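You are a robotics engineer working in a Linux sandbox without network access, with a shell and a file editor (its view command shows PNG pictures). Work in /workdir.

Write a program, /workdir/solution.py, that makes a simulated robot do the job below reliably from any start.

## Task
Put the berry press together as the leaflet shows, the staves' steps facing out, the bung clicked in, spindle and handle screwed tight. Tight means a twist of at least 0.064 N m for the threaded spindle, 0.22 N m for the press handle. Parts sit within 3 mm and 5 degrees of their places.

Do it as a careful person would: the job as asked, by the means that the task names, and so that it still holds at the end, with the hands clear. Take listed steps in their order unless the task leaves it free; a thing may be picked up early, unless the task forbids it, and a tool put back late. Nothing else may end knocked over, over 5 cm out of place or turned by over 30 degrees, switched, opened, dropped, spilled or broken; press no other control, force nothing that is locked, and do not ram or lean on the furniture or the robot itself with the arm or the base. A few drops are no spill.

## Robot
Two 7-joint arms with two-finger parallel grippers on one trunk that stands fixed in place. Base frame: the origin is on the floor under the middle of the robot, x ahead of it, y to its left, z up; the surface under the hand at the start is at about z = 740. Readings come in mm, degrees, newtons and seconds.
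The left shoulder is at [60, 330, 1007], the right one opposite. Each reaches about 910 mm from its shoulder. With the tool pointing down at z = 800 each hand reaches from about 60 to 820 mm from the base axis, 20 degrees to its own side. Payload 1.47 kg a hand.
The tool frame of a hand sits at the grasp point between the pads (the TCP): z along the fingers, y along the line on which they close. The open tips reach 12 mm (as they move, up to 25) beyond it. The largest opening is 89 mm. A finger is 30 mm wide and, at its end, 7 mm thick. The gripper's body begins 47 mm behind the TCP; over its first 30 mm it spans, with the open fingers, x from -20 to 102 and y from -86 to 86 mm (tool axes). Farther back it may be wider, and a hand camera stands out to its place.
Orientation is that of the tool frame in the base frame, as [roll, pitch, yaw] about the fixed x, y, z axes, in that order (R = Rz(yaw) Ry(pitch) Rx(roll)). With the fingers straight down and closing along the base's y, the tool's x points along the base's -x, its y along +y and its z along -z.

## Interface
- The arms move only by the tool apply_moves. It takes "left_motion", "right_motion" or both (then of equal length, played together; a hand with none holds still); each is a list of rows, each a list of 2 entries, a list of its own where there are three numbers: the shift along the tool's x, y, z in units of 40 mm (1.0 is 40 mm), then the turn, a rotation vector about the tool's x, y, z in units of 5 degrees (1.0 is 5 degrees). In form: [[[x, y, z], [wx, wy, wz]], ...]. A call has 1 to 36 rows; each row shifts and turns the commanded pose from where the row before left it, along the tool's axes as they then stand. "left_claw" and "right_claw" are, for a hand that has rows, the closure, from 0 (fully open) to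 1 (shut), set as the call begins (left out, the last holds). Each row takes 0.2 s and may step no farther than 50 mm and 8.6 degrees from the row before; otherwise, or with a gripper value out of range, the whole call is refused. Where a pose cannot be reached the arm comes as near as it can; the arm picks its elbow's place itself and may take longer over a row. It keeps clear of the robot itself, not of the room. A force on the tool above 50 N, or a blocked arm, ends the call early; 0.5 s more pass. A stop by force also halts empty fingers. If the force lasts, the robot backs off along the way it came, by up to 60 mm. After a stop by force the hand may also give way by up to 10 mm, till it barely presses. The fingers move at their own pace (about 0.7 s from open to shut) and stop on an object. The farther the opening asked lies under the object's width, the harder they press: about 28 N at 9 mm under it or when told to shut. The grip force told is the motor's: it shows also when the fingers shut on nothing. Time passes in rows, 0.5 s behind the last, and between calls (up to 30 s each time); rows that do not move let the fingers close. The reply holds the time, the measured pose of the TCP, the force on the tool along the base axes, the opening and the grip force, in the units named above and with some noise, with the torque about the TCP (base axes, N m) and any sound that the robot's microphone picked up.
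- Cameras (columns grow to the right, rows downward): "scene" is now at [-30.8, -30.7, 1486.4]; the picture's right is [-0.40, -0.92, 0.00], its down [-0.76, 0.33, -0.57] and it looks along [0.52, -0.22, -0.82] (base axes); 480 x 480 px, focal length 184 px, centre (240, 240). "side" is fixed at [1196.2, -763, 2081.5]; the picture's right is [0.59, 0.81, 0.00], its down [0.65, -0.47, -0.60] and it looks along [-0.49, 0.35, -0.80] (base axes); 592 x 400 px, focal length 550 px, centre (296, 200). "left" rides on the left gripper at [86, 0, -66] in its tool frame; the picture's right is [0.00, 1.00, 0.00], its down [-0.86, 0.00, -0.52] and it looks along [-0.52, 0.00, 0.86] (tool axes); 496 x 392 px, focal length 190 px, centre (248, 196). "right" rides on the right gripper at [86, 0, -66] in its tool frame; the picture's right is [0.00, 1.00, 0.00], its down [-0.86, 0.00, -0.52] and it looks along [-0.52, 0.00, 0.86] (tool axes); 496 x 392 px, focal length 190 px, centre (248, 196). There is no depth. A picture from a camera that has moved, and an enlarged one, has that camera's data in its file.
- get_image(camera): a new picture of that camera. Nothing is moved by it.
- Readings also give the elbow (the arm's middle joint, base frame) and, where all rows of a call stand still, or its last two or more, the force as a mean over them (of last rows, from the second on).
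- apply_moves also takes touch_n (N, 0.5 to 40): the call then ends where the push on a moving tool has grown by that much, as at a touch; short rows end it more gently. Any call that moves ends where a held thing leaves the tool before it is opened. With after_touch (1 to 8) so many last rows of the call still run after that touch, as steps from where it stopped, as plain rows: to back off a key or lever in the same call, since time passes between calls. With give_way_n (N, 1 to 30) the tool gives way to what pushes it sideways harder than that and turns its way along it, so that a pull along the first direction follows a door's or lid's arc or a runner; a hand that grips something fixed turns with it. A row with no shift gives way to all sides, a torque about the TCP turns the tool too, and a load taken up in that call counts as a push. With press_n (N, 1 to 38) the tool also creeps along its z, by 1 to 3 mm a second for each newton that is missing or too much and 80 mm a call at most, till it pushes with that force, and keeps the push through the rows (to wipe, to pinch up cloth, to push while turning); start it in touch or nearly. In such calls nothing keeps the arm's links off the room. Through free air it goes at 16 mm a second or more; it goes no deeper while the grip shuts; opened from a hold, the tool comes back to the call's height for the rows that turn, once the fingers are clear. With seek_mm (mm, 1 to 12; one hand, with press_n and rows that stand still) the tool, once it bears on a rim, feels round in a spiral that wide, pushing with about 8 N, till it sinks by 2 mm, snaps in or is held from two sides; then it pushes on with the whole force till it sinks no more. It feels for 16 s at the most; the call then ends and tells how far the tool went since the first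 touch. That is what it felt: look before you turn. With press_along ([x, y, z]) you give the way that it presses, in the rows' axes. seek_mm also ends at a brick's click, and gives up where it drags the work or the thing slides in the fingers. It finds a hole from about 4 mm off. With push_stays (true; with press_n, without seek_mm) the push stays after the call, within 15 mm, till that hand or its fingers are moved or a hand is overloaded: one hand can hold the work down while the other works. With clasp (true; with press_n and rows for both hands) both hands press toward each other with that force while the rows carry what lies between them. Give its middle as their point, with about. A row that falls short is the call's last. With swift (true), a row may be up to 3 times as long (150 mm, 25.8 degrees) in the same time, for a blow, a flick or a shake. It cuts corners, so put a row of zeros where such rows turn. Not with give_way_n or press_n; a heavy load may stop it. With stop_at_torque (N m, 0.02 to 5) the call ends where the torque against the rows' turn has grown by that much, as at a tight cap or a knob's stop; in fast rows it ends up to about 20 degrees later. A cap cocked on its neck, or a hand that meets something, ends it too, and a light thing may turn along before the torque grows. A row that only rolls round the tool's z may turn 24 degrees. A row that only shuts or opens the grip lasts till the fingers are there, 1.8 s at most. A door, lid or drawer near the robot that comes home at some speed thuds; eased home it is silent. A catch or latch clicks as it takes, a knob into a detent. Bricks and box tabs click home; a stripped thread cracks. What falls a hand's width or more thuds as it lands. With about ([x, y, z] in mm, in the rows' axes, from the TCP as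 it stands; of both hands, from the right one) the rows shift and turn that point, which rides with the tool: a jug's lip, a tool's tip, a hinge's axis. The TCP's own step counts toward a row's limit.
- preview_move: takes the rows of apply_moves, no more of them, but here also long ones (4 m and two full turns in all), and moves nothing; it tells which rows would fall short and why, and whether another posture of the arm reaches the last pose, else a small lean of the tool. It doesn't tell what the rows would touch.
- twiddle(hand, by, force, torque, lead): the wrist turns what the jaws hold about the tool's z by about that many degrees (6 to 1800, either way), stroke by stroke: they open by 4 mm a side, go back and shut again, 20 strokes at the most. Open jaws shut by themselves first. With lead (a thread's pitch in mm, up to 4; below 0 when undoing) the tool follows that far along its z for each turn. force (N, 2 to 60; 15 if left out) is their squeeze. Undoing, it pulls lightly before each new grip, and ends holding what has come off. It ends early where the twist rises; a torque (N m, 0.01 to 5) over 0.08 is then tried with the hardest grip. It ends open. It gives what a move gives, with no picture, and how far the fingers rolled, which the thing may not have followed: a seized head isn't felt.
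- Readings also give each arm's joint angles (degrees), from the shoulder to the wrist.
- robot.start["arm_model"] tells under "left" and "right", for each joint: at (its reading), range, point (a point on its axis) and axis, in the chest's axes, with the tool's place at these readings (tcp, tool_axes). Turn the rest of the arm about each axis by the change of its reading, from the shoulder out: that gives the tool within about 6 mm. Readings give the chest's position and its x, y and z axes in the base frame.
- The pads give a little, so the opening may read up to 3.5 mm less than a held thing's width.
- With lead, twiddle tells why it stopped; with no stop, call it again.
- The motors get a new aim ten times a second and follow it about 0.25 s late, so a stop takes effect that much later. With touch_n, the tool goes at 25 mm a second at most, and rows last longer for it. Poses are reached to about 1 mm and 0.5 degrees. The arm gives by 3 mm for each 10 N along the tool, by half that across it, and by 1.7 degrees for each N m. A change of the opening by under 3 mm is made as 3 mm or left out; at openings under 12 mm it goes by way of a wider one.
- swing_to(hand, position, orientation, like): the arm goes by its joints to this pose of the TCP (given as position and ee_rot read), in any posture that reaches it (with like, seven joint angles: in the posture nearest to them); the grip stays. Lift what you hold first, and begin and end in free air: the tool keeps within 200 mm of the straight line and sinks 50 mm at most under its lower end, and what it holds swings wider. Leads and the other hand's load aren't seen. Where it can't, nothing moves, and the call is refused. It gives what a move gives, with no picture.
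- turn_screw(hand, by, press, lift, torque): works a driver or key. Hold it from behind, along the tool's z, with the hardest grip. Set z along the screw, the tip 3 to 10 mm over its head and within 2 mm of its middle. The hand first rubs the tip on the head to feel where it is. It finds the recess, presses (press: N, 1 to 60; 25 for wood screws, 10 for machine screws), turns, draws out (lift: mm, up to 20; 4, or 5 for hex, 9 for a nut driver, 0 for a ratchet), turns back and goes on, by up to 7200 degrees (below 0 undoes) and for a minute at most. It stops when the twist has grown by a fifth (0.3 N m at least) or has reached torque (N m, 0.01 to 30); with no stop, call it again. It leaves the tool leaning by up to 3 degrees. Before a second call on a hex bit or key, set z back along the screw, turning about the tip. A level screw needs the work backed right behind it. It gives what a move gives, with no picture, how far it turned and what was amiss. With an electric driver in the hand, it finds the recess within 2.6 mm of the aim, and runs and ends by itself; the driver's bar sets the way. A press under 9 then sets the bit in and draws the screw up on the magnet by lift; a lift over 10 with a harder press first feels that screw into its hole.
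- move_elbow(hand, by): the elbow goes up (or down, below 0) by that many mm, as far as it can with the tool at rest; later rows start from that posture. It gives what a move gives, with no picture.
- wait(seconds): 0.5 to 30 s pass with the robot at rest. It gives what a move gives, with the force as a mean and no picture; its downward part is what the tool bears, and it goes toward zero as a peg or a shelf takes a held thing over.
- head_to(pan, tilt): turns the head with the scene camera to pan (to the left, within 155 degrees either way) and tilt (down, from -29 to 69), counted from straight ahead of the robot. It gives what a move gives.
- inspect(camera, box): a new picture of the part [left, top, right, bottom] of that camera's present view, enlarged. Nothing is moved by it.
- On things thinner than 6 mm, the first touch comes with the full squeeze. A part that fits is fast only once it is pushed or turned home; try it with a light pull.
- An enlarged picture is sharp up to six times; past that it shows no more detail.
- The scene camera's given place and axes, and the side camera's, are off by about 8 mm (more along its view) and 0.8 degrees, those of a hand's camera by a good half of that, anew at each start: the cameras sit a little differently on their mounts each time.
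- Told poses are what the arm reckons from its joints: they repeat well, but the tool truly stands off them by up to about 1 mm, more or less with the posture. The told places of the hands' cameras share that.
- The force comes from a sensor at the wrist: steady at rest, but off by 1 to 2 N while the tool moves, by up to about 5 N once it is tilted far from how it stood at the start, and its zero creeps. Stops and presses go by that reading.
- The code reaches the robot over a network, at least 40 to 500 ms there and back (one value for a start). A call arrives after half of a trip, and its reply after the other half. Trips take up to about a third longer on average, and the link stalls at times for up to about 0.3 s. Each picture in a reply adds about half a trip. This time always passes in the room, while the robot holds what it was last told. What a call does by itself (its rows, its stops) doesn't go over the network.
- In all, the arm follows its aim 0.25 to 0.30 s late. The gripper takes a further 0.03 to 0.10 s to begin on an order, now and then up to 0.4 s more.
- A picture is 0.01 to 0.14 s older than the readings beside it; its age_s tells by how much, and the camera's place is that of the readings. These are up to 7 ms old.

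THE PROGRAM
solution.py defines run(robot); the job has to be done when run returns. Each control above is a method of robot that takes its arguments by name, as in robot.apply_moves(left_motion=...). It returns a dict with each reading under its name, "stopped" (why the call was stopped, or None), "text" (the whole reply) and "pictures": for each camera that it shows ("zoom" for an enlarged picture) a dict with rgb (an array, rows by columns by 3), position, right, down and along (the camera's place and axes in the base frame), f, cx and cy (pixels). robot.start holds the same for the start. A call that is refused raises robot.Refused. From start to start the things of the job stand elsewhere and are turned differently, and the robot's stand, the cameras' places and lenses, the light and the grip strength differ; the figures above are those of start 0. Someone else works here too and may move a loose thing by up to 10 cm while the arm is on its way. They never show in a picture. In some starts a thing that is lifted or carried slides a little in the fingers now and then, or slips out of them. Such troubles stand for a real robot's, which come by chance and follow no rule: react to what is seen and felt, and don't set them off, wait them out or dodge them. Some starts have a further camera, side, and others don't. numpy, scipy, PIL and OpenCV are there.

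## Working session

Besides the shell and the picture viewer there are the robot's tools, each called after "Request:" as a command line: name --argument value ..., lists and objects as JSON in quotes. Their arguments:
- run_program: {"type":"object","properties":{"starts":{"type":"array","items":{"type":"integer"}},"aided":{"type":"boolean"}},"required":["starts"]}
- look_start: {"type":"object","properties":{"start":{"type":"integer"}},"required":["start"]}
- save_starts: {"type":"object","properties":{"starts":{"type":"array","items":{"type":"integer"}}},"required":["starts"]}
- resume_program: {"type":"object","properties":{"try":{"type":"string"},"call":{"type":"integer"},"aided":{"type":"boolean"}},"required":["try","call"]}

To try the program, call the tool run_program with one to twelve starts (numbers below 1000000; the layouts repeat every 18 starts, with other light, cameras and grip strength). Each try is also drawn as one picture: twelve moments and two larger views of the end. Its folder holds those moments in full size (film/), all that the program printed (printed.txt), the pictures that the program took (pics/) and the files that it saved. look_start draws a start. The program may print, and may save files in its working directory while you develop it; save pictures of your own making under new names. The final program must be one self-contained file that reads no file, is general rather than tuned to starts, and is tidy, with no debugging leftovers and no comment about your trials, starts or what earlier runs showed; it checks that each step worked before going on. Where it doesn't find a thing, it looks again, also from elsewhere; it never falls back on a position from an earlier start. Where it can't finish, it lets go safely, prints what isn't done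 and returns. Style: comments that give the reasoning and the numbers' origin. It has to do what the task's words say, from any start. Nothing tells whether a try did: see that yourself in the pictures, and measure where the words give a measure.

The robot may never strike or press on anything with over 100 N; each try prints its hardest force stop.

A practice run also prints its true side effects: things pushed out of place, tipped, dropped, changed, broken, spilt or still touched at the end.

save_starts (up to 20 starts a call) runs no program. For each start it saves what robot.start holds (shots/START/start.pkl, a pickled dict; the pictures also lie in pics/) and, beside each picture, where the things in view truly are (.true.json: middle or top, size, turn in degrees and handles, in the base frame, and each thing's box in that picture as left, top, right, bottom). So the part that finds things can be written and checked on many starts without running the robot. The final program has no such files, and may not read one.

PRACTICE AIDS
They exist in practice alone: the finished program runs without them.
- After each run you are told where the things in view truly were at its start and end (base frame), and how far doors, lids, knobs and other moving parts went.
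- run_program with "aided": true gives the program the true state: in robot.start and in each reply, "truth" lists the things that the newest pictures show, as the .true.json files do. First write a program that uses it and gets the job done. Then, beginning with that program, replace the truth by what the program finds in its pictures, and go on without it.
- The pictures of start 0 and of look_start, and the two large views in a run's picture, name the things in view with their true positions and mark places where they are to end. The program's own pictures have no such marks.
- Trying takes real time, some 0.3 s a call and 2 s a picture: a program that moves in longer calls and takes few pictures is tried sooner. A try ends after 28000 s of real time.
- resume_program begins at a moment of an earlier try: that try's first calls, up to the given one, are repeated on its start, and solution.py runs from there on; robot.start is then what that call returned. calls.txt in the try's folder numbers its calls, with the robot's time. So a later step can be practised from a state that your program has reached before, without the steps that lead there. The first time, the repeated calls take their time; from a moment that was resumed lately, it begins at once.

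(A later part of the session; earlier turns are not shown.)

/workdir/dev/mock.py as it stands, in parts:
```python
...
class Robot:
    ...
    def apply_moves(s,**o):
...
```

```bash
cd /workdir; cat dev/drops.py | head -40; for d in runs/0[2-4]*; do [ -f $d/log.txt ] && grep -B2 "\] lost" $d/log.txt | cut -c1-130 | sed "s|^|$(basename $d) |"; done | grep -v "^.* --$" | tail -120
```

```text
# ---- dev only: let go of the load by chance, to practise the recovery
import random
_play=Arm.play;_pick=Job.pick;_persist=Job.persist
DROP=dict(phase=None,rng=None,count={})
P_DROP=dict(stave=0.13)
def _pick2(self,part,seat):
    if DROP['rng'] is None: DROP['rng']=random.Random(int(abs(self.base.pose[0,3]*1e4)))
    r=DROP['rng'];n=DROP['count'].get(seat.name,0)
    DROP['phase']=r.choices(['pick','fly','descend','insert'],[2,5,3,0.7])[0] if r.random()<P_DROP.get(part.kind.name,0.4)*(0.25 if n else 1) and n<2 else None
    DROP['seat']=seat.name
    return _pick(self,part,seat)
Job.pick=_pick2
def _play2(self,rows,opening=None,**o):
    f=sys._getframe(1)
    while f and f.f_code.co_name in('move','feel','settle'): f=f.f_back
    if self.load and opening is None and len(rows)>2 and f.f_code.co_name==DROP['phase'] and 'press_n' not in o and (DROP['phase']!='pick' or 'touch_n' not in o or DROP['rng'].random()<0.3):
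        k=DROP['rng'].randrange(1,len(rows));ph=DROP['phase'];DROP['phase']=None;DROP['count'][DROP['seat']]=DROP['count'].get(DROP['seat'],0)+1
        if _play(self,rows[:k],**o): return self.reply['stopped']
        trace('INJECT',ph,self.load.kind.name,self.load.middle)
        _play(self,rows[k:k+2] if ph=='fly' else [[[0,0,0],[0,0,0]]],min(self.opening+12,88))
        _play(self,[[[0,0,0],[0,0,0]]]*2)
        t=self.tool;_play(self,self.rows([raised(t,20*i) for i in(1,2,3,4)]));_play(self,[[[0,0,0],[0,0,0]]],0)
        self.reply['stopped']='left the tool';self.load.local=inverse(self.tool)@t@self.load.local
        return self.reply['stopped']
    return _play(self,rows,opening,**o)
Arm.play=_play2
def _persist2(self,aim,step):
    try: _persist(self,aim,step)
    except Impasse as why:
        if 'stave' not in aim and 'bung' not in aim: raise
        print('SKIPPED',why);self.part=None
Job.persist=_persist2
032_start231     [195] lifted stave [-0.2  0.1 -0.3] [-0.4  0.1 -0.4] None
032_start231     [195] deliver [441.64 147.55 853.  ] 10.3 [-0.  0.  0.] 235.55
032_start231     [195] lost 0.0 [442.7 148.2 987. ] 8.1, -278.0, 1282.9]
032_start231     [218] deliver [441.64 147.55 853.  ] 10.2 [-0.  0.  0.] 235.55
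032_start231     [219] held 0.32 [ 0. -0.  0.] [ 0. -0. -0.] [0.21, 0.19, 0.2, 0.16, 0.15]
032_start231     [219] lost 0.0 [441.9 146.7 860. ] : 18.0
032_start231     [232] lifted stave [ 0.  -0.1 -0.6] [ 0.2 -0.1  0.2] None
032_start231     [232] deliver [421.4  160.97 841.44] 12.34 [-17.5  -30.31  -0.  ] 276.36
032_start231     [232] lost 0.0 [376.2 110.3 976.9] 0, -194.1, 1240.1]
032_start231     [259] gripped 15.9 [-0.8  0.2  0.3] [0.58 0.28]
032_start231     [259] lifted hoop [ 0.6 -0.4 -0.1] [-0.2 -0.2  0.2] stopped in row 4 (right hand): the held thing left the tool; the commanded
032_start231     [259] lost 0.0 [ 568.3 -267.1  798.1] elbow: [203.0, -196.9, 1232.1]
032_start231     [289] deliver seat 0.33 [-0. -0. -0.] 246.59
032_start231     [289] INJECT fly block [529.19 -34.11 926.98]
032_start231     [289] lost 0.0 [ 545.6  -78.8 1029.6]  0.0
032_start232     [18] deliver [256.     6.   766.82] 23.15 [0. 0. 0.] 120.26
032_start232     [18] INJECT fly bung [319.   -11.6  883.43]
032_start232     [18] lost 0.0 [309.6  -9.6 982.3] th: 0.0
032_start232     [72] deliver seat 0.36 [-0.  0.  0.] 251.77
032_start232     [72] INJECT fly plate [ 285.25 -374.34  892.5 ]
032_start232     [72] lost 0.0 [ 342.6 -316.2 1000.2]  0.0
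032_start232     [96] deliver seat 1.3 [-0. -0. -0.] 269.62
032_start232     [96] INJECT fly stave [517.08  13.21 962.52]
032_start232     [96] lost 0.0 [ 482.7  -63.1 1103.3] dth: 0.0
032_start232     [121] deliver seat 1.6 [-0.  0.  0.] 168.69
032_start232     [121] INJECT fly stave [ 472.19 -210.19  963.02]
032_start232     [121] lost 0.0 [ 454.2 -250.1 1104.1] h: 0.0
032_start232     [194] deliver seat 1.79 [-0.  0.  0.] 229.05
032_start232     [194] INJECT fly stave [ 410.91 -116.44  962.89]
032_start232     [194] lost 0.0 [ 410.4 -161.3 1103.2] dth: 0.0
032_start232     [221] press 0.83 [ 455.88 -199.25  740.  ] -0.01
032_start232     [221] INJECT descend hoop [ 455.9  -199.4   914.85]
032_start232     [221] lost 0.0 [ 456.  -277.2 1013.9] th: 0.0
032_start233     [108] held 0.73 [ 1.4  -1.83 -2.74] [-0.   -0.55 -0.  ] [0.69, 0.3, 0.24, 0.59, 0.73]
032_start233     [108] INJECT descend block [337.92 265.46 798.74]
032_start233     [108] lost 0.0 [336.1 263.9 899.8] h: 38.1
032_start233     [127] press 0.79 [ 455.51 -199.36  740.  ] -0.03
032_start233     [127] INJECT descend washer [ 455.55 -199.09  912.79]
032_start233     [127] lost 0.0 [ 455.  -199.  1013.6] h: 0.0
032_start234     [20] deliver seat 0.5 [-0.  0.  0.] 180.7
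032_start234     [20] INJECT fly bung [ 371.73 -251.16  892.93]
032_start234     [20] lost 0.0 [ 370.8 -251.1 1006.5] .0
032_start235     [30] INJECT insert plate [ 454.36 -249.86  806.6 ]
032_start235     [30] insert [0. 0.] 110.5 [-0.4  0.   0.3] [-0.36 -0.35]
032_start235     [30] lost 0.0 [ 455.1 -250.8  914. ] th: 0.0
032_start235     [50] press 0.87 [ 454.82 -248.76  740.  ] -0.0
032_start235     [50] INJECT descend plate [ 454.6  -248.76  876.66]
032_start235     [50] lost 0.0 [ 455.  -249.5  984. ] h: 0.0
032_start235     [81] press 0.88 [ 454.93 -248.42  740.  ] 0.02
032_start235     [81] INJECT descend stave [ 403.8  -265.63  858.57]
032_start235     [81] lost 0.0 [ 405.9 -264.6  998.9] h: 0.0
032_start235     [114] deliver seat 1.7 [-0.  0.  0.] 210.64
032_start235     [114] INJECT fly stave [ 471.59 -227.39  963.91]
032_start235     [114] lost 0.0 [ 478.3 -257.2 1104.5] dth: 0.0
032_start235     [158] press 0.83 [ 455.04 -249.17  740.  ] 0.04
032_start235     [158] INJECT descend stave [ 423.68 -205.39  913.73]
032_start235     [158] lost 0.0 [ 425.6 -208.6 1052.5] dth: 0.0
032_start235     [236] press 0.83 [ 454.98 -249.39  740.  ] -0.19
032_start235     [236] INJECT descend block [ 455.22 -249.23  920.66]
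032_start235     [236] lost 0.0 [ 454.7 -250.4 1035.6] dth: 0.0
032_start236     [19] held 0.46 [ 0.28  0.49 -0.72] [0.   2.53 0.  ] [0.39, 0.18, 0.14, 0.46, 0.27]
032_start236     [19] INJECT descend bung [355.76  37.62 873.26]
032_start236     [19] lost 0.0 [355.   38.9 971.1] 21.0
032_start236     [98] deliver seat 1.62 [0. 0. 0.] 165.2
032_start236     [98] INJECT fly stave [419.66  66.4  964.  ]
032_start236     [98] lost 0.0 [ 460.4  -10.2 1104.8] 2.5
032_start236     [144] deliver seat 3.07 [0. 0. 0.] 170.83
032_start236     [144] INJECT fly block [473.59 -64.64 928.88]
032_start236     [144] lost 0.0 [ 505.9 -138.4 1044.7] 2.9
032_start237     [128] lifted block [ 0.2 -0.1 -0.4] [-0.2  0.2  0. ] None
032_start237     [128] INJECT pick block [315.55   2.08 857.18]
032_start237     [128] lost 0.0 [315.5   2.  972.4] th: 0.0
032_start238     [42] lifted bung [-0.1 -0.1 -0.2] [-0.1 -0.2  0. ] None
032_start238     [42] deliver [325.9  150.67 783.52] 10.73 [ 9.06 33.81  0.  ] 199.0
032_start238     [42] lost 0.0 [324.5 148.  919. ] .0]
032_start238     [137] deliver seat 0.34 [-0.  0.  0.] 248.06
032_start238     [137] INJECT fly plate [ 459.26 -239.53  892.5 ]
032_start238     [137] lost 0.0 [ 467.9 -222.   998.9] dth: 0.0
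032_start239     [26] lifted bung [ 0.8 -0.3 -2.7] [-0.6  0.3  0.2] None
032_start239     [26] INJECT pick bung [365.83 134.39 858.03]
032_start239     [26] lost 0.0 [365.9 134.3 971.3] width: 0.0
032_start239     [54] deliver seat 0.36 [-0.  0.  0.] 251.08
032_start239     [54] INJECT fly spindle [ 503.99 -382.21  928.42]
032_start239     [54] lost 0.0 [ 506.6 -326.9 1066.2] idth: 0.0
044_start235     [103] insert [1.4 0. ] 45.55 [-0.1 -0.3 -0.3] [ 0.8  -0.05]
044_start235     [103] pushed 45.55 [-0.4 -0.3 -0.4]
044_start235     [103] lost 11.7 [ 455.7 -250.1  895.8] about the tool's z of: [160.0, -230.0]
047_start240     [26] gripped 16.1 [-0.6  0.5  0.9] [0.4  0.15]
047_start240     [26] lifted bung [-0.2  0.2 -0.9] [-0.8  0.7  0. ] None
047_start240     [26] lost 0.0 [ 385.2 -154.7  904.9] -38.7, -277.9, 1283.1]
047_start240     [46] gripped 16.1 [-0.7  1.   0.1] [0.67 0.3 ]
047_start240     [46] lifted bung [ 0.  -0.1 -0.7] [-0.7  0.9 -0.6] None
047_start240     [46] lost 0.0 [391.6 -85.3 904.6] ght_elbow: [-36.8, -278.0, 1283.8]
047_start240     [197] lifted block [-0.3  0.1 -0.6] [-0.8 -0.1 -0.1] None
047_start240     [197] deliver seat 0.37 [0.09 0.2  0.  ] 253.72
047_start240     [197] lost 0.0 [481.5  88.8 951.1] 3.9, 1244.0]
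047_start241     [90] lifted stave [ 0.1  0.1 -0.2] [ 0.1 -0.2  0. ] None
047_start241     [90] deliver [491.66  57.28 853.1 ] 10.62 [ 0.27 -0.07  0.  ] 242.26
047_start241     [90] lost 0.0 [491.3  57.  989.6] nts allow a turn about the tool's z of: [280.0, -110.0]
047_start247     [27] lifted plate [ 0.1 -0.3 -0.7] [ 0.3 -0.4 -0.5] None
047_start247     [27] deliver seat 0.36 [0.1 0.3 0. ] 251.78
047_start247     [27] lost 0.0 [ 415.9 -321.7  919.2] w a turn about the tool's z of: [240.0, -170.0]
047_start248     [109] gripped 30.1 [ 0.7 -0.6 -0.7] [1.04 0.4 ]
047_start248     [109] lifted block [-0.4  0.3  0.2] [ 0.3 -0.3 -0.5] stopped in row 4 (right hand): the held thing left the tool; the commande
047_start248     [109] lost 0.0 [422.   16.  822.8] [126.0, -199.9, 1266.9]
047_start248     [122] gripped 30.1 [ 0.4 -0.6 -0.7] [0.54 0.24]
047_start248     [122] lifted block [ 0.   0.3 -0.5] [ 0.4 -0.3 -1.2] None
047_start248     [122] lost 0.0 [421.1  17.2 927.5] _elbow: [110.8, -248.0, 1289.0]
047_start248     [136] held 0.79 [1.06 0.41 1.05] [-0.    0.14 -0.  ] [0.73, 0.72, 0.22, 0.79, 0.78]
047_start248     [136] set down -4.68 [-0.8  0.   0. ]
047_start248     [136] lost 0.0 [396.1  93.8 774.2] about the tool's z of: [160.0, -260.0]
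047_start251     [116] gripped 30.0 [-0.2  1.6 -2. ] [0.68 0.32]
047_start251     [116] lifted block [-0.5  0.2 -1.2] [-0.7  1.8 -3.2] None
047_start251     [116] lost 0.0 [277.1 165.4 927.5] 7.0, -168.9, 1255.1]
047_start251     [148] gripped 68.0 [-0.6  0.9 -0.1] [0.3  0.49]
047_start251     [148] lifted block [-0.2 -0.3 -0.2] [-0.8  0.6 -0.3] None
047_start251     [148] lost 19.1 [328.1 285.6 901.6] , 1284.0]
047_start251     [167] deliver [287.51 252.33 777.85] 10.81 [-17.47 -30.44  -0.  ] 261.24
047_start251     [167] no preview False right [-61.4, -28.2, 129.1, 137.3, -5.9, -29.8, 29.4] [287.51 252.33 912.85] [-17.47 -30.44  -0.  ] 261
047_start251     [167] lost 0.0 [ 269.4  230.6 1030.9] 5.9, -253.8, 1290.9]
```

```bash
cd /workdir; grep -n "" runs/047_start242/log.txt | grep -n -A32 "===== the washer" | cut -c1-230; ls runs/047_start242 runs/047_start242/film | head -40; grep -c "no preview" runs/047*/log.txt
```

```text
364:364:    [136] ===== the washer 1586.0
365-365:    [136] pick washer [ 655.72 -245.9   745.6 ] right grip 0 cost 1.24 0.37 direct yaw [0. 0. 0.] 106.52
366-366:    [137] sight 0.75 [ 0.39 -1.07  0.  ] 0.0
367-367:    [137] gripped 40.6 [-1.3 -0.3  1.2] [0.55 0.39]
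368-368:    [137] lifted washer [-0.4  0.   1.7] [-1.7 -0.3  2.9] stopped in row 3 (right hand): the force on the tool passed its limit at 50 N (the readings are from after the stop); the commanded pose is now the measured one
369-369:Setback in fitting the washer: what the fingers took for the washer is stuck.
370-370:    [149] find handle [0.0, 0.77] [317.54 122.33 753.  ] [0. 0. 1.] [-0.31  0.95  0.  ]
371-371:    [154] lookalike washer [0.85]
372-372:    [154] fallen [ 655.73 -248.13  740.  ] 0.59 [ 655.17 -246.87  744.75] [-0.01  0.04  1.  ] -1.58
373-373:    [154] find washer [0.62, 0.62, 0.59] [ 655.   -246.94  745.6 ] [0. 0. 1.] [ 1.   -0.09  0.  ]
374-374:    [154] pick washer [ 655.   -246.94  745.6 ] right grip 0 cost 1.19 0.37 direct yaw [-0.  0.  0.] 241.79
375-375:    [155] sight 0.77 [-0.12  0.94  0.  ] 0.0
376-376:    [155] gripped 40.3 [-1.   0.1  0.8] [0.28 0.27]
377-377:    [155] lifted washer [ 0.1 -0.9 -1.2] [-0.9 -0.8 -0.4] None
378-378:    [155] deliver seat 0.37 [0.1 0.1 0. ] 253.61
379-379:    [156] held 0.81 [ 0.   -0.51  0.1 ] [-0.  0.  0.] [0.81, 0.8, 0.33, 0.79, 0.76]
380-380:    [157] press 0.79 [ 504.96 -199.94  740.  ] 0.07
381-381:    [157] insert [0. 0.] -0.1 [-0.7 -0.5  1.1] [-0.21  0.85]
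382-382:    [158] seated washer 0.76 1.38 1.02 [ 0.75  1.55 -0.  ]
383-383:    [158] ===== the handle 1686.2
384-384:    [158] pick handle [317.54 122.33 753.  ] right grip 0 cost 0.24 0.37 direct yaw [-0. -0. -0.] 227.57
385-385:    [159] sight 0.84 [-0.04  0.87  0.  ] 0.13
386-386:    [159] gripped 28.2 [0.2 0.8 2.3] [0.95 0.13]
387-387:    [159] lifted handle [-0.5 -1.  -2.6] [-0.3 -0.2 -0.3] None
388-388:    [159] deliver seat 0.37 [-0.  -0.1 -0. ] 253.72
389-389:    [160] held 0.79 [-0.    0.75 -0.31] [-0.  0.  0.] [0.79, 0.44, 0.43, 0.75, 0.71]
390-390:    [161] press 0.76 [ 504.88 -199.81  740.  ] 0.03
391-391:    [161] insert [0. 0.] 0.51 [ 0.7 -0.6 -1.3] [0.06 0.29]
392-392:    [161] rolled [ 504.8 -200.5  922.5] [ 2.1 -2.7  3.1] None
393-393:    [161] pulled 0.0 [ 3.1 -2.6  1.2] -0.5
394-394:    [161] pulled 0.0 [ 3.8 -2.2 -0.5] -0.5
395-395:    [161] pulled 0.0 [ 3.1 -3.1 -1.6] -0.5
396-396:    [161] pulled 0.0 [ 6.3 -1.5 -6. ] -0.5
runs/047_start242:
calls.txt
film
film.png
log.txt
pics
printed.txt
shots.pkl
solution.py

runs/047_start242/film:
00_0s.png
01_39s.png
02_121s.png
03_176s.png
04_250s.png
05_349s.png
06_688s.png
07_940s.png
08_1166s.png
09_1362s.png
10_1683s.png
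11_1918s.png
runs/047_start240/log.txt:4
runs/047_start241/log.txt:2
runs/047_start242/log.txt:0
runs/047_start243/log.txt:0
runs/047_start244/log.txt:4
runs/047_start245/log.txt:0
runs/047_start246/log.txt:0
runs/047_start247/log.txt:0
runs/047_start248/log.txt:0
runs/047_start249/log.txt:0
runs/047_start250/log.txt:0
runs/047_start251/log.txt:13
```

```bash
cd /workdir; for d in runs/047*; do grep -A1 "deliver" $d/log.txt | grep -B1 "no preview" | cut -c1-260 | sed "s|^|$(basename $d) |"; done; echo; grep -h "Setback" runs/047*/log.txt | sed 's/.*: //' | sort | uniq -c | sort -rn; grep "click\|eased" runs/047*/log.txt | cut -c10-120
```

```text
047_start241     [27] deliver [ 295.22 -161.74  783.6 ] 10.82 [ 30.34 -17.24   0.  ] 124.91
047_start241     [27] no preview False left [-48.6, -28.2, 126.7, 122.0, -49.2, 44.5, 120.6] [ 295.22 -161.74  918.6 ] [ 30.34 -17.24   0.  ] 124.91 ['left hand would fall short: row 1, 2, 3, 4, 5, 6, 7, 8, 9, 10, 11 (row 1: the arm would meet the other arm; short by 37.0 
047_start251     [167] deliver [287.51 252.33 777.85] 10.81 [-17.47 -30.44  -0.  ] 261.24
047_start251     [167] no preview False right [-61.4, -28.2, 129.1, 137.3, -5.9, -29.8, 29.4] [287.51 252.33 912.85] [-17.47 -30.44  -0.  ] 261.24 ['right hand would fall short: row 19, 20, 21, 23, 24, 25, 26 (row 19: the arm would meet the other arm; short by 1.0 mm and 6

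      7 the block has slipped out of the fingers.
      6 the fingers did not get the block.
      4 the bung lies otherwise than it seemed.
      4 the block is not where it was.
      2 the bung has slipped out of the fingers.
      2 the block lies otherwise than it seemed.
      2 the block has shifted in the fingers.
      1 what the fingers took for the washer is stuck.
      1 the stave has slipped out of the fingers.
      1 the right arm fell short of its aim.
      1 the plate has slipped out of the fingers.
      1 the fingers did not get the plate.
      1 the fingers did not get the hoop.
      1 the block had to be moved into the open.
      1 stave 2 would not enter its seat.
      1 stave 10 would not enter its seat.
start240/log.txt:    [72] click 9 [ 522.1 -149.1  823. ] [0.1 0.7 9.2] []
start240/log.txt:    [72] click 15 [ 521.6 -149.3  822.6] [ 0.6  0.4 16.4] []
start240/log.txt:    [72] click 21 [ 521.9 -149.4  822. ] [ 3.2  1.7 21.3] ['snap']
start240/log.txt:    [72] eased [ 522.1 -149.5  822. ] [0.9 1.1 2.3] ['snap']
start241/log.txt:    [33] click 9 [ 423.3 -150.1  822.3] [ 0.3 -0.5 10. ] []
start241/log.txt:    [33] click 15 [ 423.2 -150.5  822.2] [-0.3 -0.1 17.2] []
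start241/log.txt:    [33] click 21 [ 422.9 -150.6  821.5] [ 0.8 -0.2 23.8] ['snap']
start241/log.txt:    [33] eased [ 422.9 -150.4  821.5] [ 1.7 -0.9  2.4] ['snap']
start242/log.txt:    [33] click 9 [ 422.  -201.1  822.6] [ 1.  -0.7 10.1] []
start242/log.txt:    [33] click 15 [ 421.9 -201.5  822.5] [ 0.2  0.1 17.5] []
start242/log.txt:    [33] click 21 [ 421.2 -201.4  822.5] [ 1.4 -0.1 21.8] []
start242/log.txt:    [33] click 26 [ 421.3 -201.5  821.6] [ 2.6 -0.6 27. ] ['snap']
start242/log.txt:    [33] eased [ 421.6 -201.4  821.6] [ 0.2 -0.8  0.8] ['snap']
start243/log.txt:    [33] click 9 [ 472.6 -151.   822.4] [ 0.3 -0.7 10.9] []
start243/log.txt:    [33] click 15 [ 472.3 -151.2  822.2] [ 0.  -0.3 17.3] []
start243/log.txt:    [33] click 21 [ 472.5 -151.2  821.5] [ 1.6  0.7 23.2] ['snap']
start243/log.txt:    [33] eased [ 473.  -151.2  821.5] [-1.  -0.6  3. ] ['snap']
start244/log.txt:    [24] click 9 [ 372.  -300.6  822.4] [-0.1  1.8 11.6] []
start244/log.txt:    [24] click 15 [ 371.7 -300.2  822.3] [ 0.   0.3 18.1] []
start244/log.txt:    [24] click 21 [ 371.7 -300.5  822.4] [-0.7  0.9 25.1] []
start244/log.txt:    [24] click 26 [ 371.4 -300.2  821.5] [ 2.5  2.  27.8] ['snap']
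start244/log.txt:    [24] eased [ 371.2 -301.   821.5] [ 0.  -0.1  0.5] ['snap']
start245/log.txt:    [27] click 9 [ 371.6 -200.4  822.6] [ 0.5  0.5 10.5] []
start245/log.txt:    [27] click 15 [ 371.4 -200.3  821.5] [ 0.8 -0.4 15.8] ['snap']
start245/log.txt:    [27] eased [ 371.6 -200.5  821.6] [0.7 1.3 1.8] ['snap']
start246/log.txt:    [32] click 9 [ 472.6 -200.1  823.3] [0.8 0.6 9.8] []
start246/log.txt:    [32] click 15 [ 472.5 -200.   823.2] [ 0.   0.1 18.2] []
start246/log.txt:    [32] click 21 [ 472.4 -199.9  823.1] [-0.3 -0.3 24.2] []
start246/log.txt:    [32] click 26 [ 472.5 -199.7  822.2] [ 2.7  0.7 28.6] ['snap']
start246/log.txt:    [32] eased [ 471.9 -200.5  822.4] [ 0.1 -0.2  0.5] ['snap']
start247/log.txt:    [26] click 9 [ 371.9 -199.3  822.5] [ 0.1 -0.4 11.2] []
start247/log.txt:    [26] click 15 [ 371.8 -199.2  822.4] [-0.1 -0.5 16.9] []
start247/log.txt:    [26] click 21 [ 371.2 -199.2  822.4] [ 0.5  0.1 24.2] []
start247/log.txt:    [26] click 26 [ 371.5 -199.4  821.6] [ 1.2  0.6 29.5] ['snap']
start247/log.txt:    [26] eased [ 371.3 -199.5  821.6] [0.2 0.1 3.1] ['snap']
start248/log.txt:    [32] click 9 [ 371.9 -199.1  822.3] [ 0.4 -0.5 10.8] []
start248/log.txt:    [32] click 15 [ 371.6 -199.3  822.2] [ 0.4  0.1 17.6] []
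start248/log.txt:    [32] click 21 [ 371.2 -199.2  822. ] [ 0.   0.2 24.4] []
start248/log.txt:    [32] click 26 [ 371.6 -199.5  821.1] [ 2.1 -2.2 31.1] ['snap']
start248/log.txt:    [32] eased [ 372.  -199.8  821.3] [-0.1 -0.5  0.1] ['snap']
start249/log.txt:    [32] click 9 [473.1 -99.8 822.1] [-0.2  0.  12.1] []
start249/log.txt:    [32] click 15 [ 472.8 -100.1  822. ] [ 0.  -0.1 17.7] []
start249/log.txt:    [32] click 21 [472.4 -99.8 821.2] [ 2.5  1.3 21.9] ['snap']
start249/log.txt:    [32] eased [472.5 -99.6 821.2] [-0.2 -0.6  0.4] ['snap']
start250/log.txt:    [32] click 9 [ 371.4 -200.8  822.4] [ 0.2  0.  10.4] []
start250/log.txt:    [32] click 15 [ 371.4 -200.9  822.2] [-0.8  0.3 18.8] []
start250/log.txt:    [32] click 21 [ 371.3 -200.5  821.3] [ 2.1  0.  23. ] ['snap']
start250/log.txt:    [32] eased [ 371.3 -200.5  821.4] [ 1.  -0.6  1.9] ['snap']
start251/log.txt:    [30] click 9 [ 373.  -199.8  821.7] [0.  2.  9.5] ['snap']
start251/log.txt:    [30] eased [ 372.9 -200.   821.8] [-1.   0.7  0.7] ['snap']
```

```bash
cd /workdir; awk '{ for(i=1;i<=NF;i++) if ($i+0>1583 && $i+0<1625) {print; break} }' runs/047_start242/calls.txt | cut -c1-220 | head -40; ls runs/047_start242/pics | sed -n '130,150p'; cat dev/t_show.py | head -30; cat runs/047_start242/printed.txt | tail -20 | cut -c1-600
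```

```text
1048 1583.5 s apply_moves
1049 1585.0 s apply_moves
1050 1586.0 s apply_moves
1051 1586.1 s inspect
1052 1587.8 s move_elbow
1053 1587.9 s preview_move
1054 1593.1 s apply_moves
1055 1593.2 s inspect
1056 1594.2 s apply_moves
1057 1600.2 s apply_moves
1058 1601.1 s apply_moves
1059 1602.0 s apply_moves
1060 1603.5 s apply_moves
1061 1604.8 s apply_moves
1062 1605.6 s apply_moves
1063 1606.8 s apply_moves
1064 1608.0 s apply_moves
1065 1609.5 s apply_moves
1066 1611.1 s apply_moves
1067 1612.4 s apply_moves
1068 1612.5 s preview_move
1069 1617.3 s apply_moves
1070 1617.4 s inspect
1071 1617.6 s inspect
1072 1617.7 s inspect
1073 1617.9 s inspect
1074 1618.1 s preview_move
1075 1620.5 s apply_moves
1076 1620.6 s inspect
1077 1620.9 s inspect
1078 1621.1 s inspect
1079 1621.2 s inspect
1080 1621.4 s preview_move
1081 1623.9 s apply_moves
1082 1624.0 s inspect
1083 1624.1 s inspect
1084 1624.2 s inspect
1085 1624.4 s inspect
1159_zoom.png
1168_zoom.json
1168_zoom.png
1170_zoom.json
1170_zoom.png
1182_zoom.json
1182_zoom.png
1185_zoom.json
1185_zoom.png
1198_zoom.json
1198_zoom.png
1200_zoom.json
1200_zoom.png
127_zoom.json
127_zoom.png
138_zoom.json
138_zoom.png
149_zoom.json
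149_zoom.png
151_zoom.json
151_zoom.png
from off import *
# t_show.py run out i j k ... : montage of pictures with believed overlay (prefix r for raw)
L=Lazy('/workdir/runs/'+sys.argv[1]);ims=[]
for a in sys.argv[3:]:
    i=int(a.lstrip('r'));p=L[i]
    im=p.raw['data']['rgb'].copy() if a[0]=='r' else overlay(p,L.things(i))
    im=np.ascontiguousarray(im);cv2.putText(im,a,(5,20),0,0.7,(255,255,0),2);ims.append(cv2.resize(im,(620,490)))
while len(ims)%3 and len(ims)>3: ims.append(0*ims[0])
rows=[np.hstack(ims[k:k+3]) for k in range(0,len(ims),3)]
cv2.imwrite(sys.argv[2],np.vstack(rows)[...,::-1])
Setback in fitting the bung: the bung lies otherwise than it seemed.
Setback in fitting stave 10: stave 10 would not enter its seat.
Setback in fitting the washer: what the fingers took for the washer is stuck.
The press is together.
cpu 119.495282944
```

View /workdir/runs/047_start242/film.png

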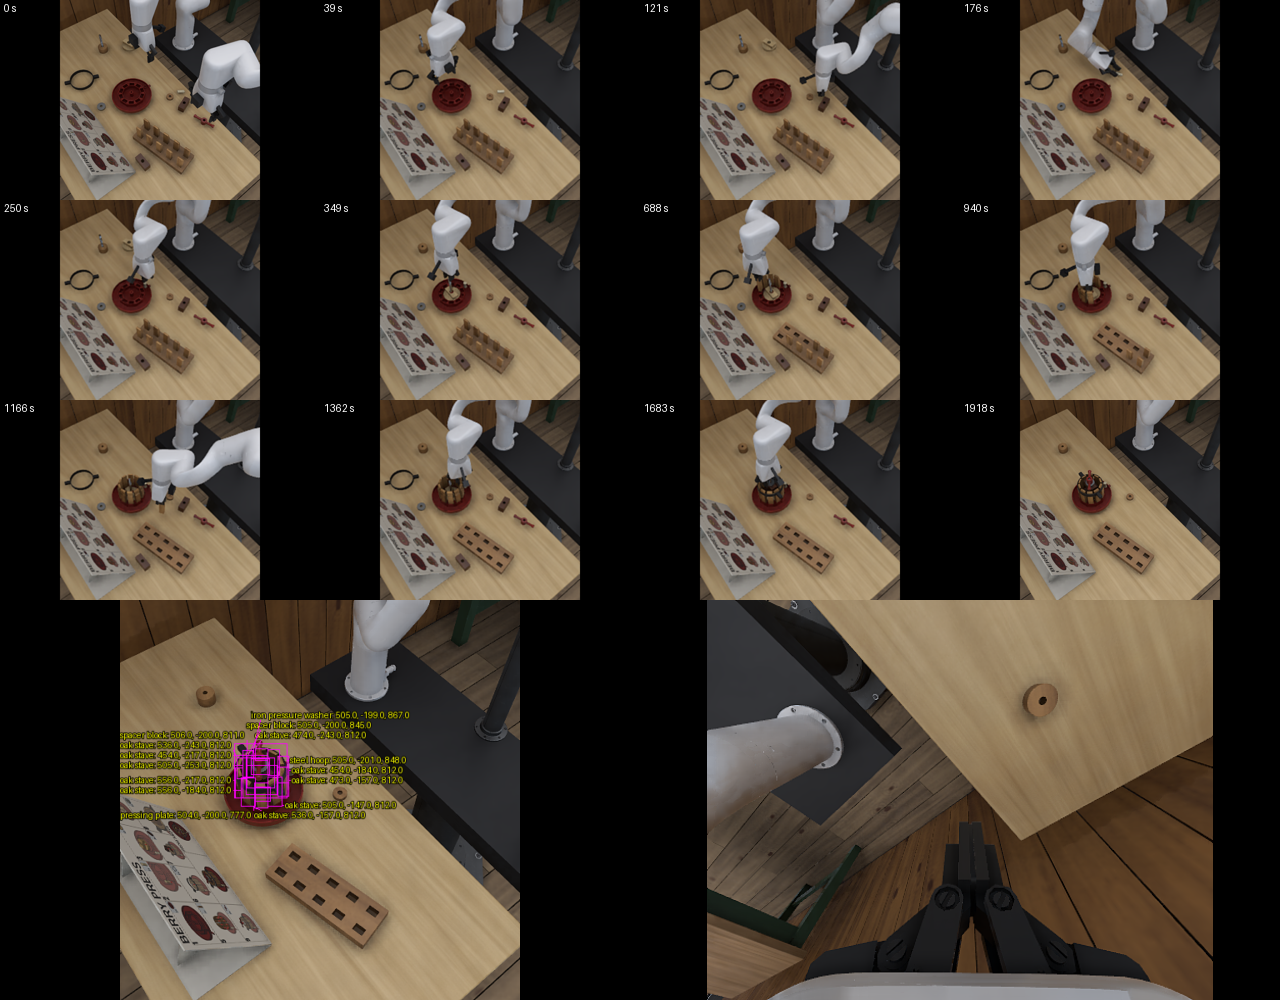

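```bash
cd /workdir; cp solution.py dev/solution_047.py; cat > solution.py <<'E'
import numpy as np
def run(robot):
    r=robot.start
    print(r['text'][:1500])
    for k in range(12):
        r=robot.apply_moves(right_motion=[[[0,0,-3/40],[0,0,0]]],touch_n=8)
        print(k,r['right_position'],r['right_force'],r['right_torque'],r['right_gripper_width'],r['stopped'])
        if k in (0,4,7) or r['stopped']:
            for c in ('right','scene'):
                q=robot.get_image(camera=c)
            print([(t['name'],t.get('centre')) for t in q.get('truth') or [] if 'washer' in t['name']])
        if r['stopped']: break
E
```

```text
(no output)
```

Request:
resume_program --try "047_start242" --call 1060 --aided true

```text
start 242: the program ran to its end; ended at 1615 s after 18 calls; force stops 0; side effects: berry pad is still touched; picture: runs/048_start242/film.png
truly, at the start (base frame, mm): oak stave middle [498.0, 204.0, 798.0], turned -165.0 degrees; oak stave middle [512.0, 152.0, 798.0], turned -165.0 degrees; oak stave middle [525.0, 100.0, 798.0], turned -165.0 degrees; oak stave middle [539.0, 47.0, 798.0], turned -165.0 degrees; oak stave middle [553.0, -5.0, 798.0], turned -165.0 degrees; oak stave middle [547.0, 217.0, 798.0], turned -165.0 degrees; oak stave middle [560.0, 165.0, 798.0], turned -165.0 degrees; oak stave middle [574.0, 112.0, 798.0], turned -165.0 degrees; oak stave middle [587.0, 60.0, 798.0], turned -165.0 degrees; oak stave middle [601.0, 8.0, 798.0], turned -165.0 degrees; steel hoop middle [652.0, -446.0, 748.0], turned -22.0 degrees; pressing plate middle [321.0, -495.0, 757.0], turned 104.0 degrees; spacer block middle [333.0, -4.0, 757.0], turned -158.0 degrees; spacer block middle [662.0, 110.0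, 757.0], turned -88.0 degrees; iron pressure washer middle [656.0, -246.0, 745.0], turned 172.0 degrees; threaded spindle middle [453.0, -561.0, 801.0], turned -110.0 degrees
truly, at the end (base frame, mm): oak stave middle [505.0, -147.0, 813.0], turned 90.0 degrees; oak stave middle [556.0, -184.0, 812.0], turned 18.0 degrees; oak stave middle [505.0, -253.0, 813.0], turned -90.0 degrees; oak stave middle [474.0, -243.0, 813.0], turned -126.0 degrees; oak stave middle [454.0, -217.0, 812.0], turned -162.0 degrees; oak stave middle [454.0, -184.0, 812.0], turned 162.0 degrees; oak stave middle [473.0, -157.0, 812.0], turned 126.0 degrees; oak stave middle [536.0, -157.0, 812.0], turned 54.0 degrees; oak stave middle [556.0, -217.0, 812.0], turned -18.0 degrees; oak stave middle [536.0, -243.0, 812.0], turned -54.0 degrees; steel hoop middle [505.0, -201.0, 849.0], turned 90.0 degrees; pressing plate middle [504.0, -200.0, 777.0], turned -90.0 degrees; spacer block middle [506.0, -200.0, 811.0], turned 180.0 degrees; spacer block middle [505.0, -200.0, 845.0], turned 92.0 degrees; iron pressure washer middle [656.0, -247.0, 776.0], turned 174.0 degrees; threaded spindle middle [505.0, -200.0, 838.0], turned 21.0 degrees
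time: 1603.5
left_position: [310.2, 519.9, 1085.1]
left_ee_rot: [179.9, 0.1, -50.0]
left_force: [-0.2, 0.2, -0.3]
left_mean force: [-0.37, 0.18, -0.28]
left_torque: [-0.01, -0.05, 0.0]
left_gripper_width: 38.1
left_gripper_force: 0.0
left_joint angles: [-30.0, -31.9, -5.2, 126.5, -2.8, 85.3, -84.1]
left_elbow: [-38.0, 279.1, 1283.0]
right_position: [656.4, -246.5, 765.9]
right_ee_rot: [-179.7, -0.2, -65.6]
right_force: [-1.3, -0.3, 1.2]
right_mean force: [-1.12, -0.39, 1.12]
right_torque: [0.03, -0.16, 0.01]
right_gripper_width: 40.6
right_gripper_force: 27.4
right_joint angles: [-16.6, 44.4, 30.1, 94.1, -27.9, 48.8, 90.5]
right_elbow: [295.0, -373.0, 1184.8]
right joints allow a turn about the tool's z of: [130.0, -280.0]
chest position: [-0.1, -0.0, 1006.9]
chest axes: [[1.0, 0.0, 0.0], [0.0, 1.0, 0.0], [0.0, 0.0, 1.0]]
0 [655.9, -246.6, 769.0] [-0.8, -0.6, -0.2] [0.09, -0.12, 0.01] 40.6 None
[('iron pressure washer', [656.0, -246.0, 748.0])]
1 [656.1, -247.0, 772.5] [-0.6, -0.2, 0.4] [0.01, -0.07, 0.0] 40.3 None
2 [656.1, -246.6, 774.9] [-1.3, -0.3, -0.3] [0.03, -0.19, 0.01] 40.3 None
3 [656.4, -246.8, 778.1] [-0.8, -0.4, -0.6] [0.06, -0.11, 0.0] 40.3 None
4 [656.2, -247.0, 780.8] [-1.0, -0.2, -0.5] [0.02, -0.15, 0.01] 40.3 None
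[('iron pressure washer', [656.0, -246.0, 754.0])]
5 [655.9, -246.9, 784.4] [-1.0, -0.1, 0.0] [0.01, -0.15, 0.01] 40.3 None
6 [656.0, -247.0, 787.3] [-1.0, -0.4, -0.1] [0.07, -0.15, 0.01] 40.3 None
7 [656.2, -247.1, 789.9] [-0.7, -0.2, 0.2] [0.04, -0.1, 0.01] 40.3 None
[('iron pressure washer', [656.0, -247.0, 763.0])]
8 [656.0, -247.1, 793.1] [-1.1, -0.3, -0.2] [0.04, -0.16, 0.01] 40.3 None
9 [656.1, -247.2, 795.9] [-1.0, -0.8, 0.0] [0.13, -0.15, 0.0] 40.3 None
10 [656.1, -247.3, 799.0] [-0.6, -0.7, 0.0] [0.11, -0.08, 0.0] 40.3 None
11 [656.2, -247.3, 802.8] [-0.3, -0.4, 0.0] [0.06, -0.03, 0.01] 40.3 None
```

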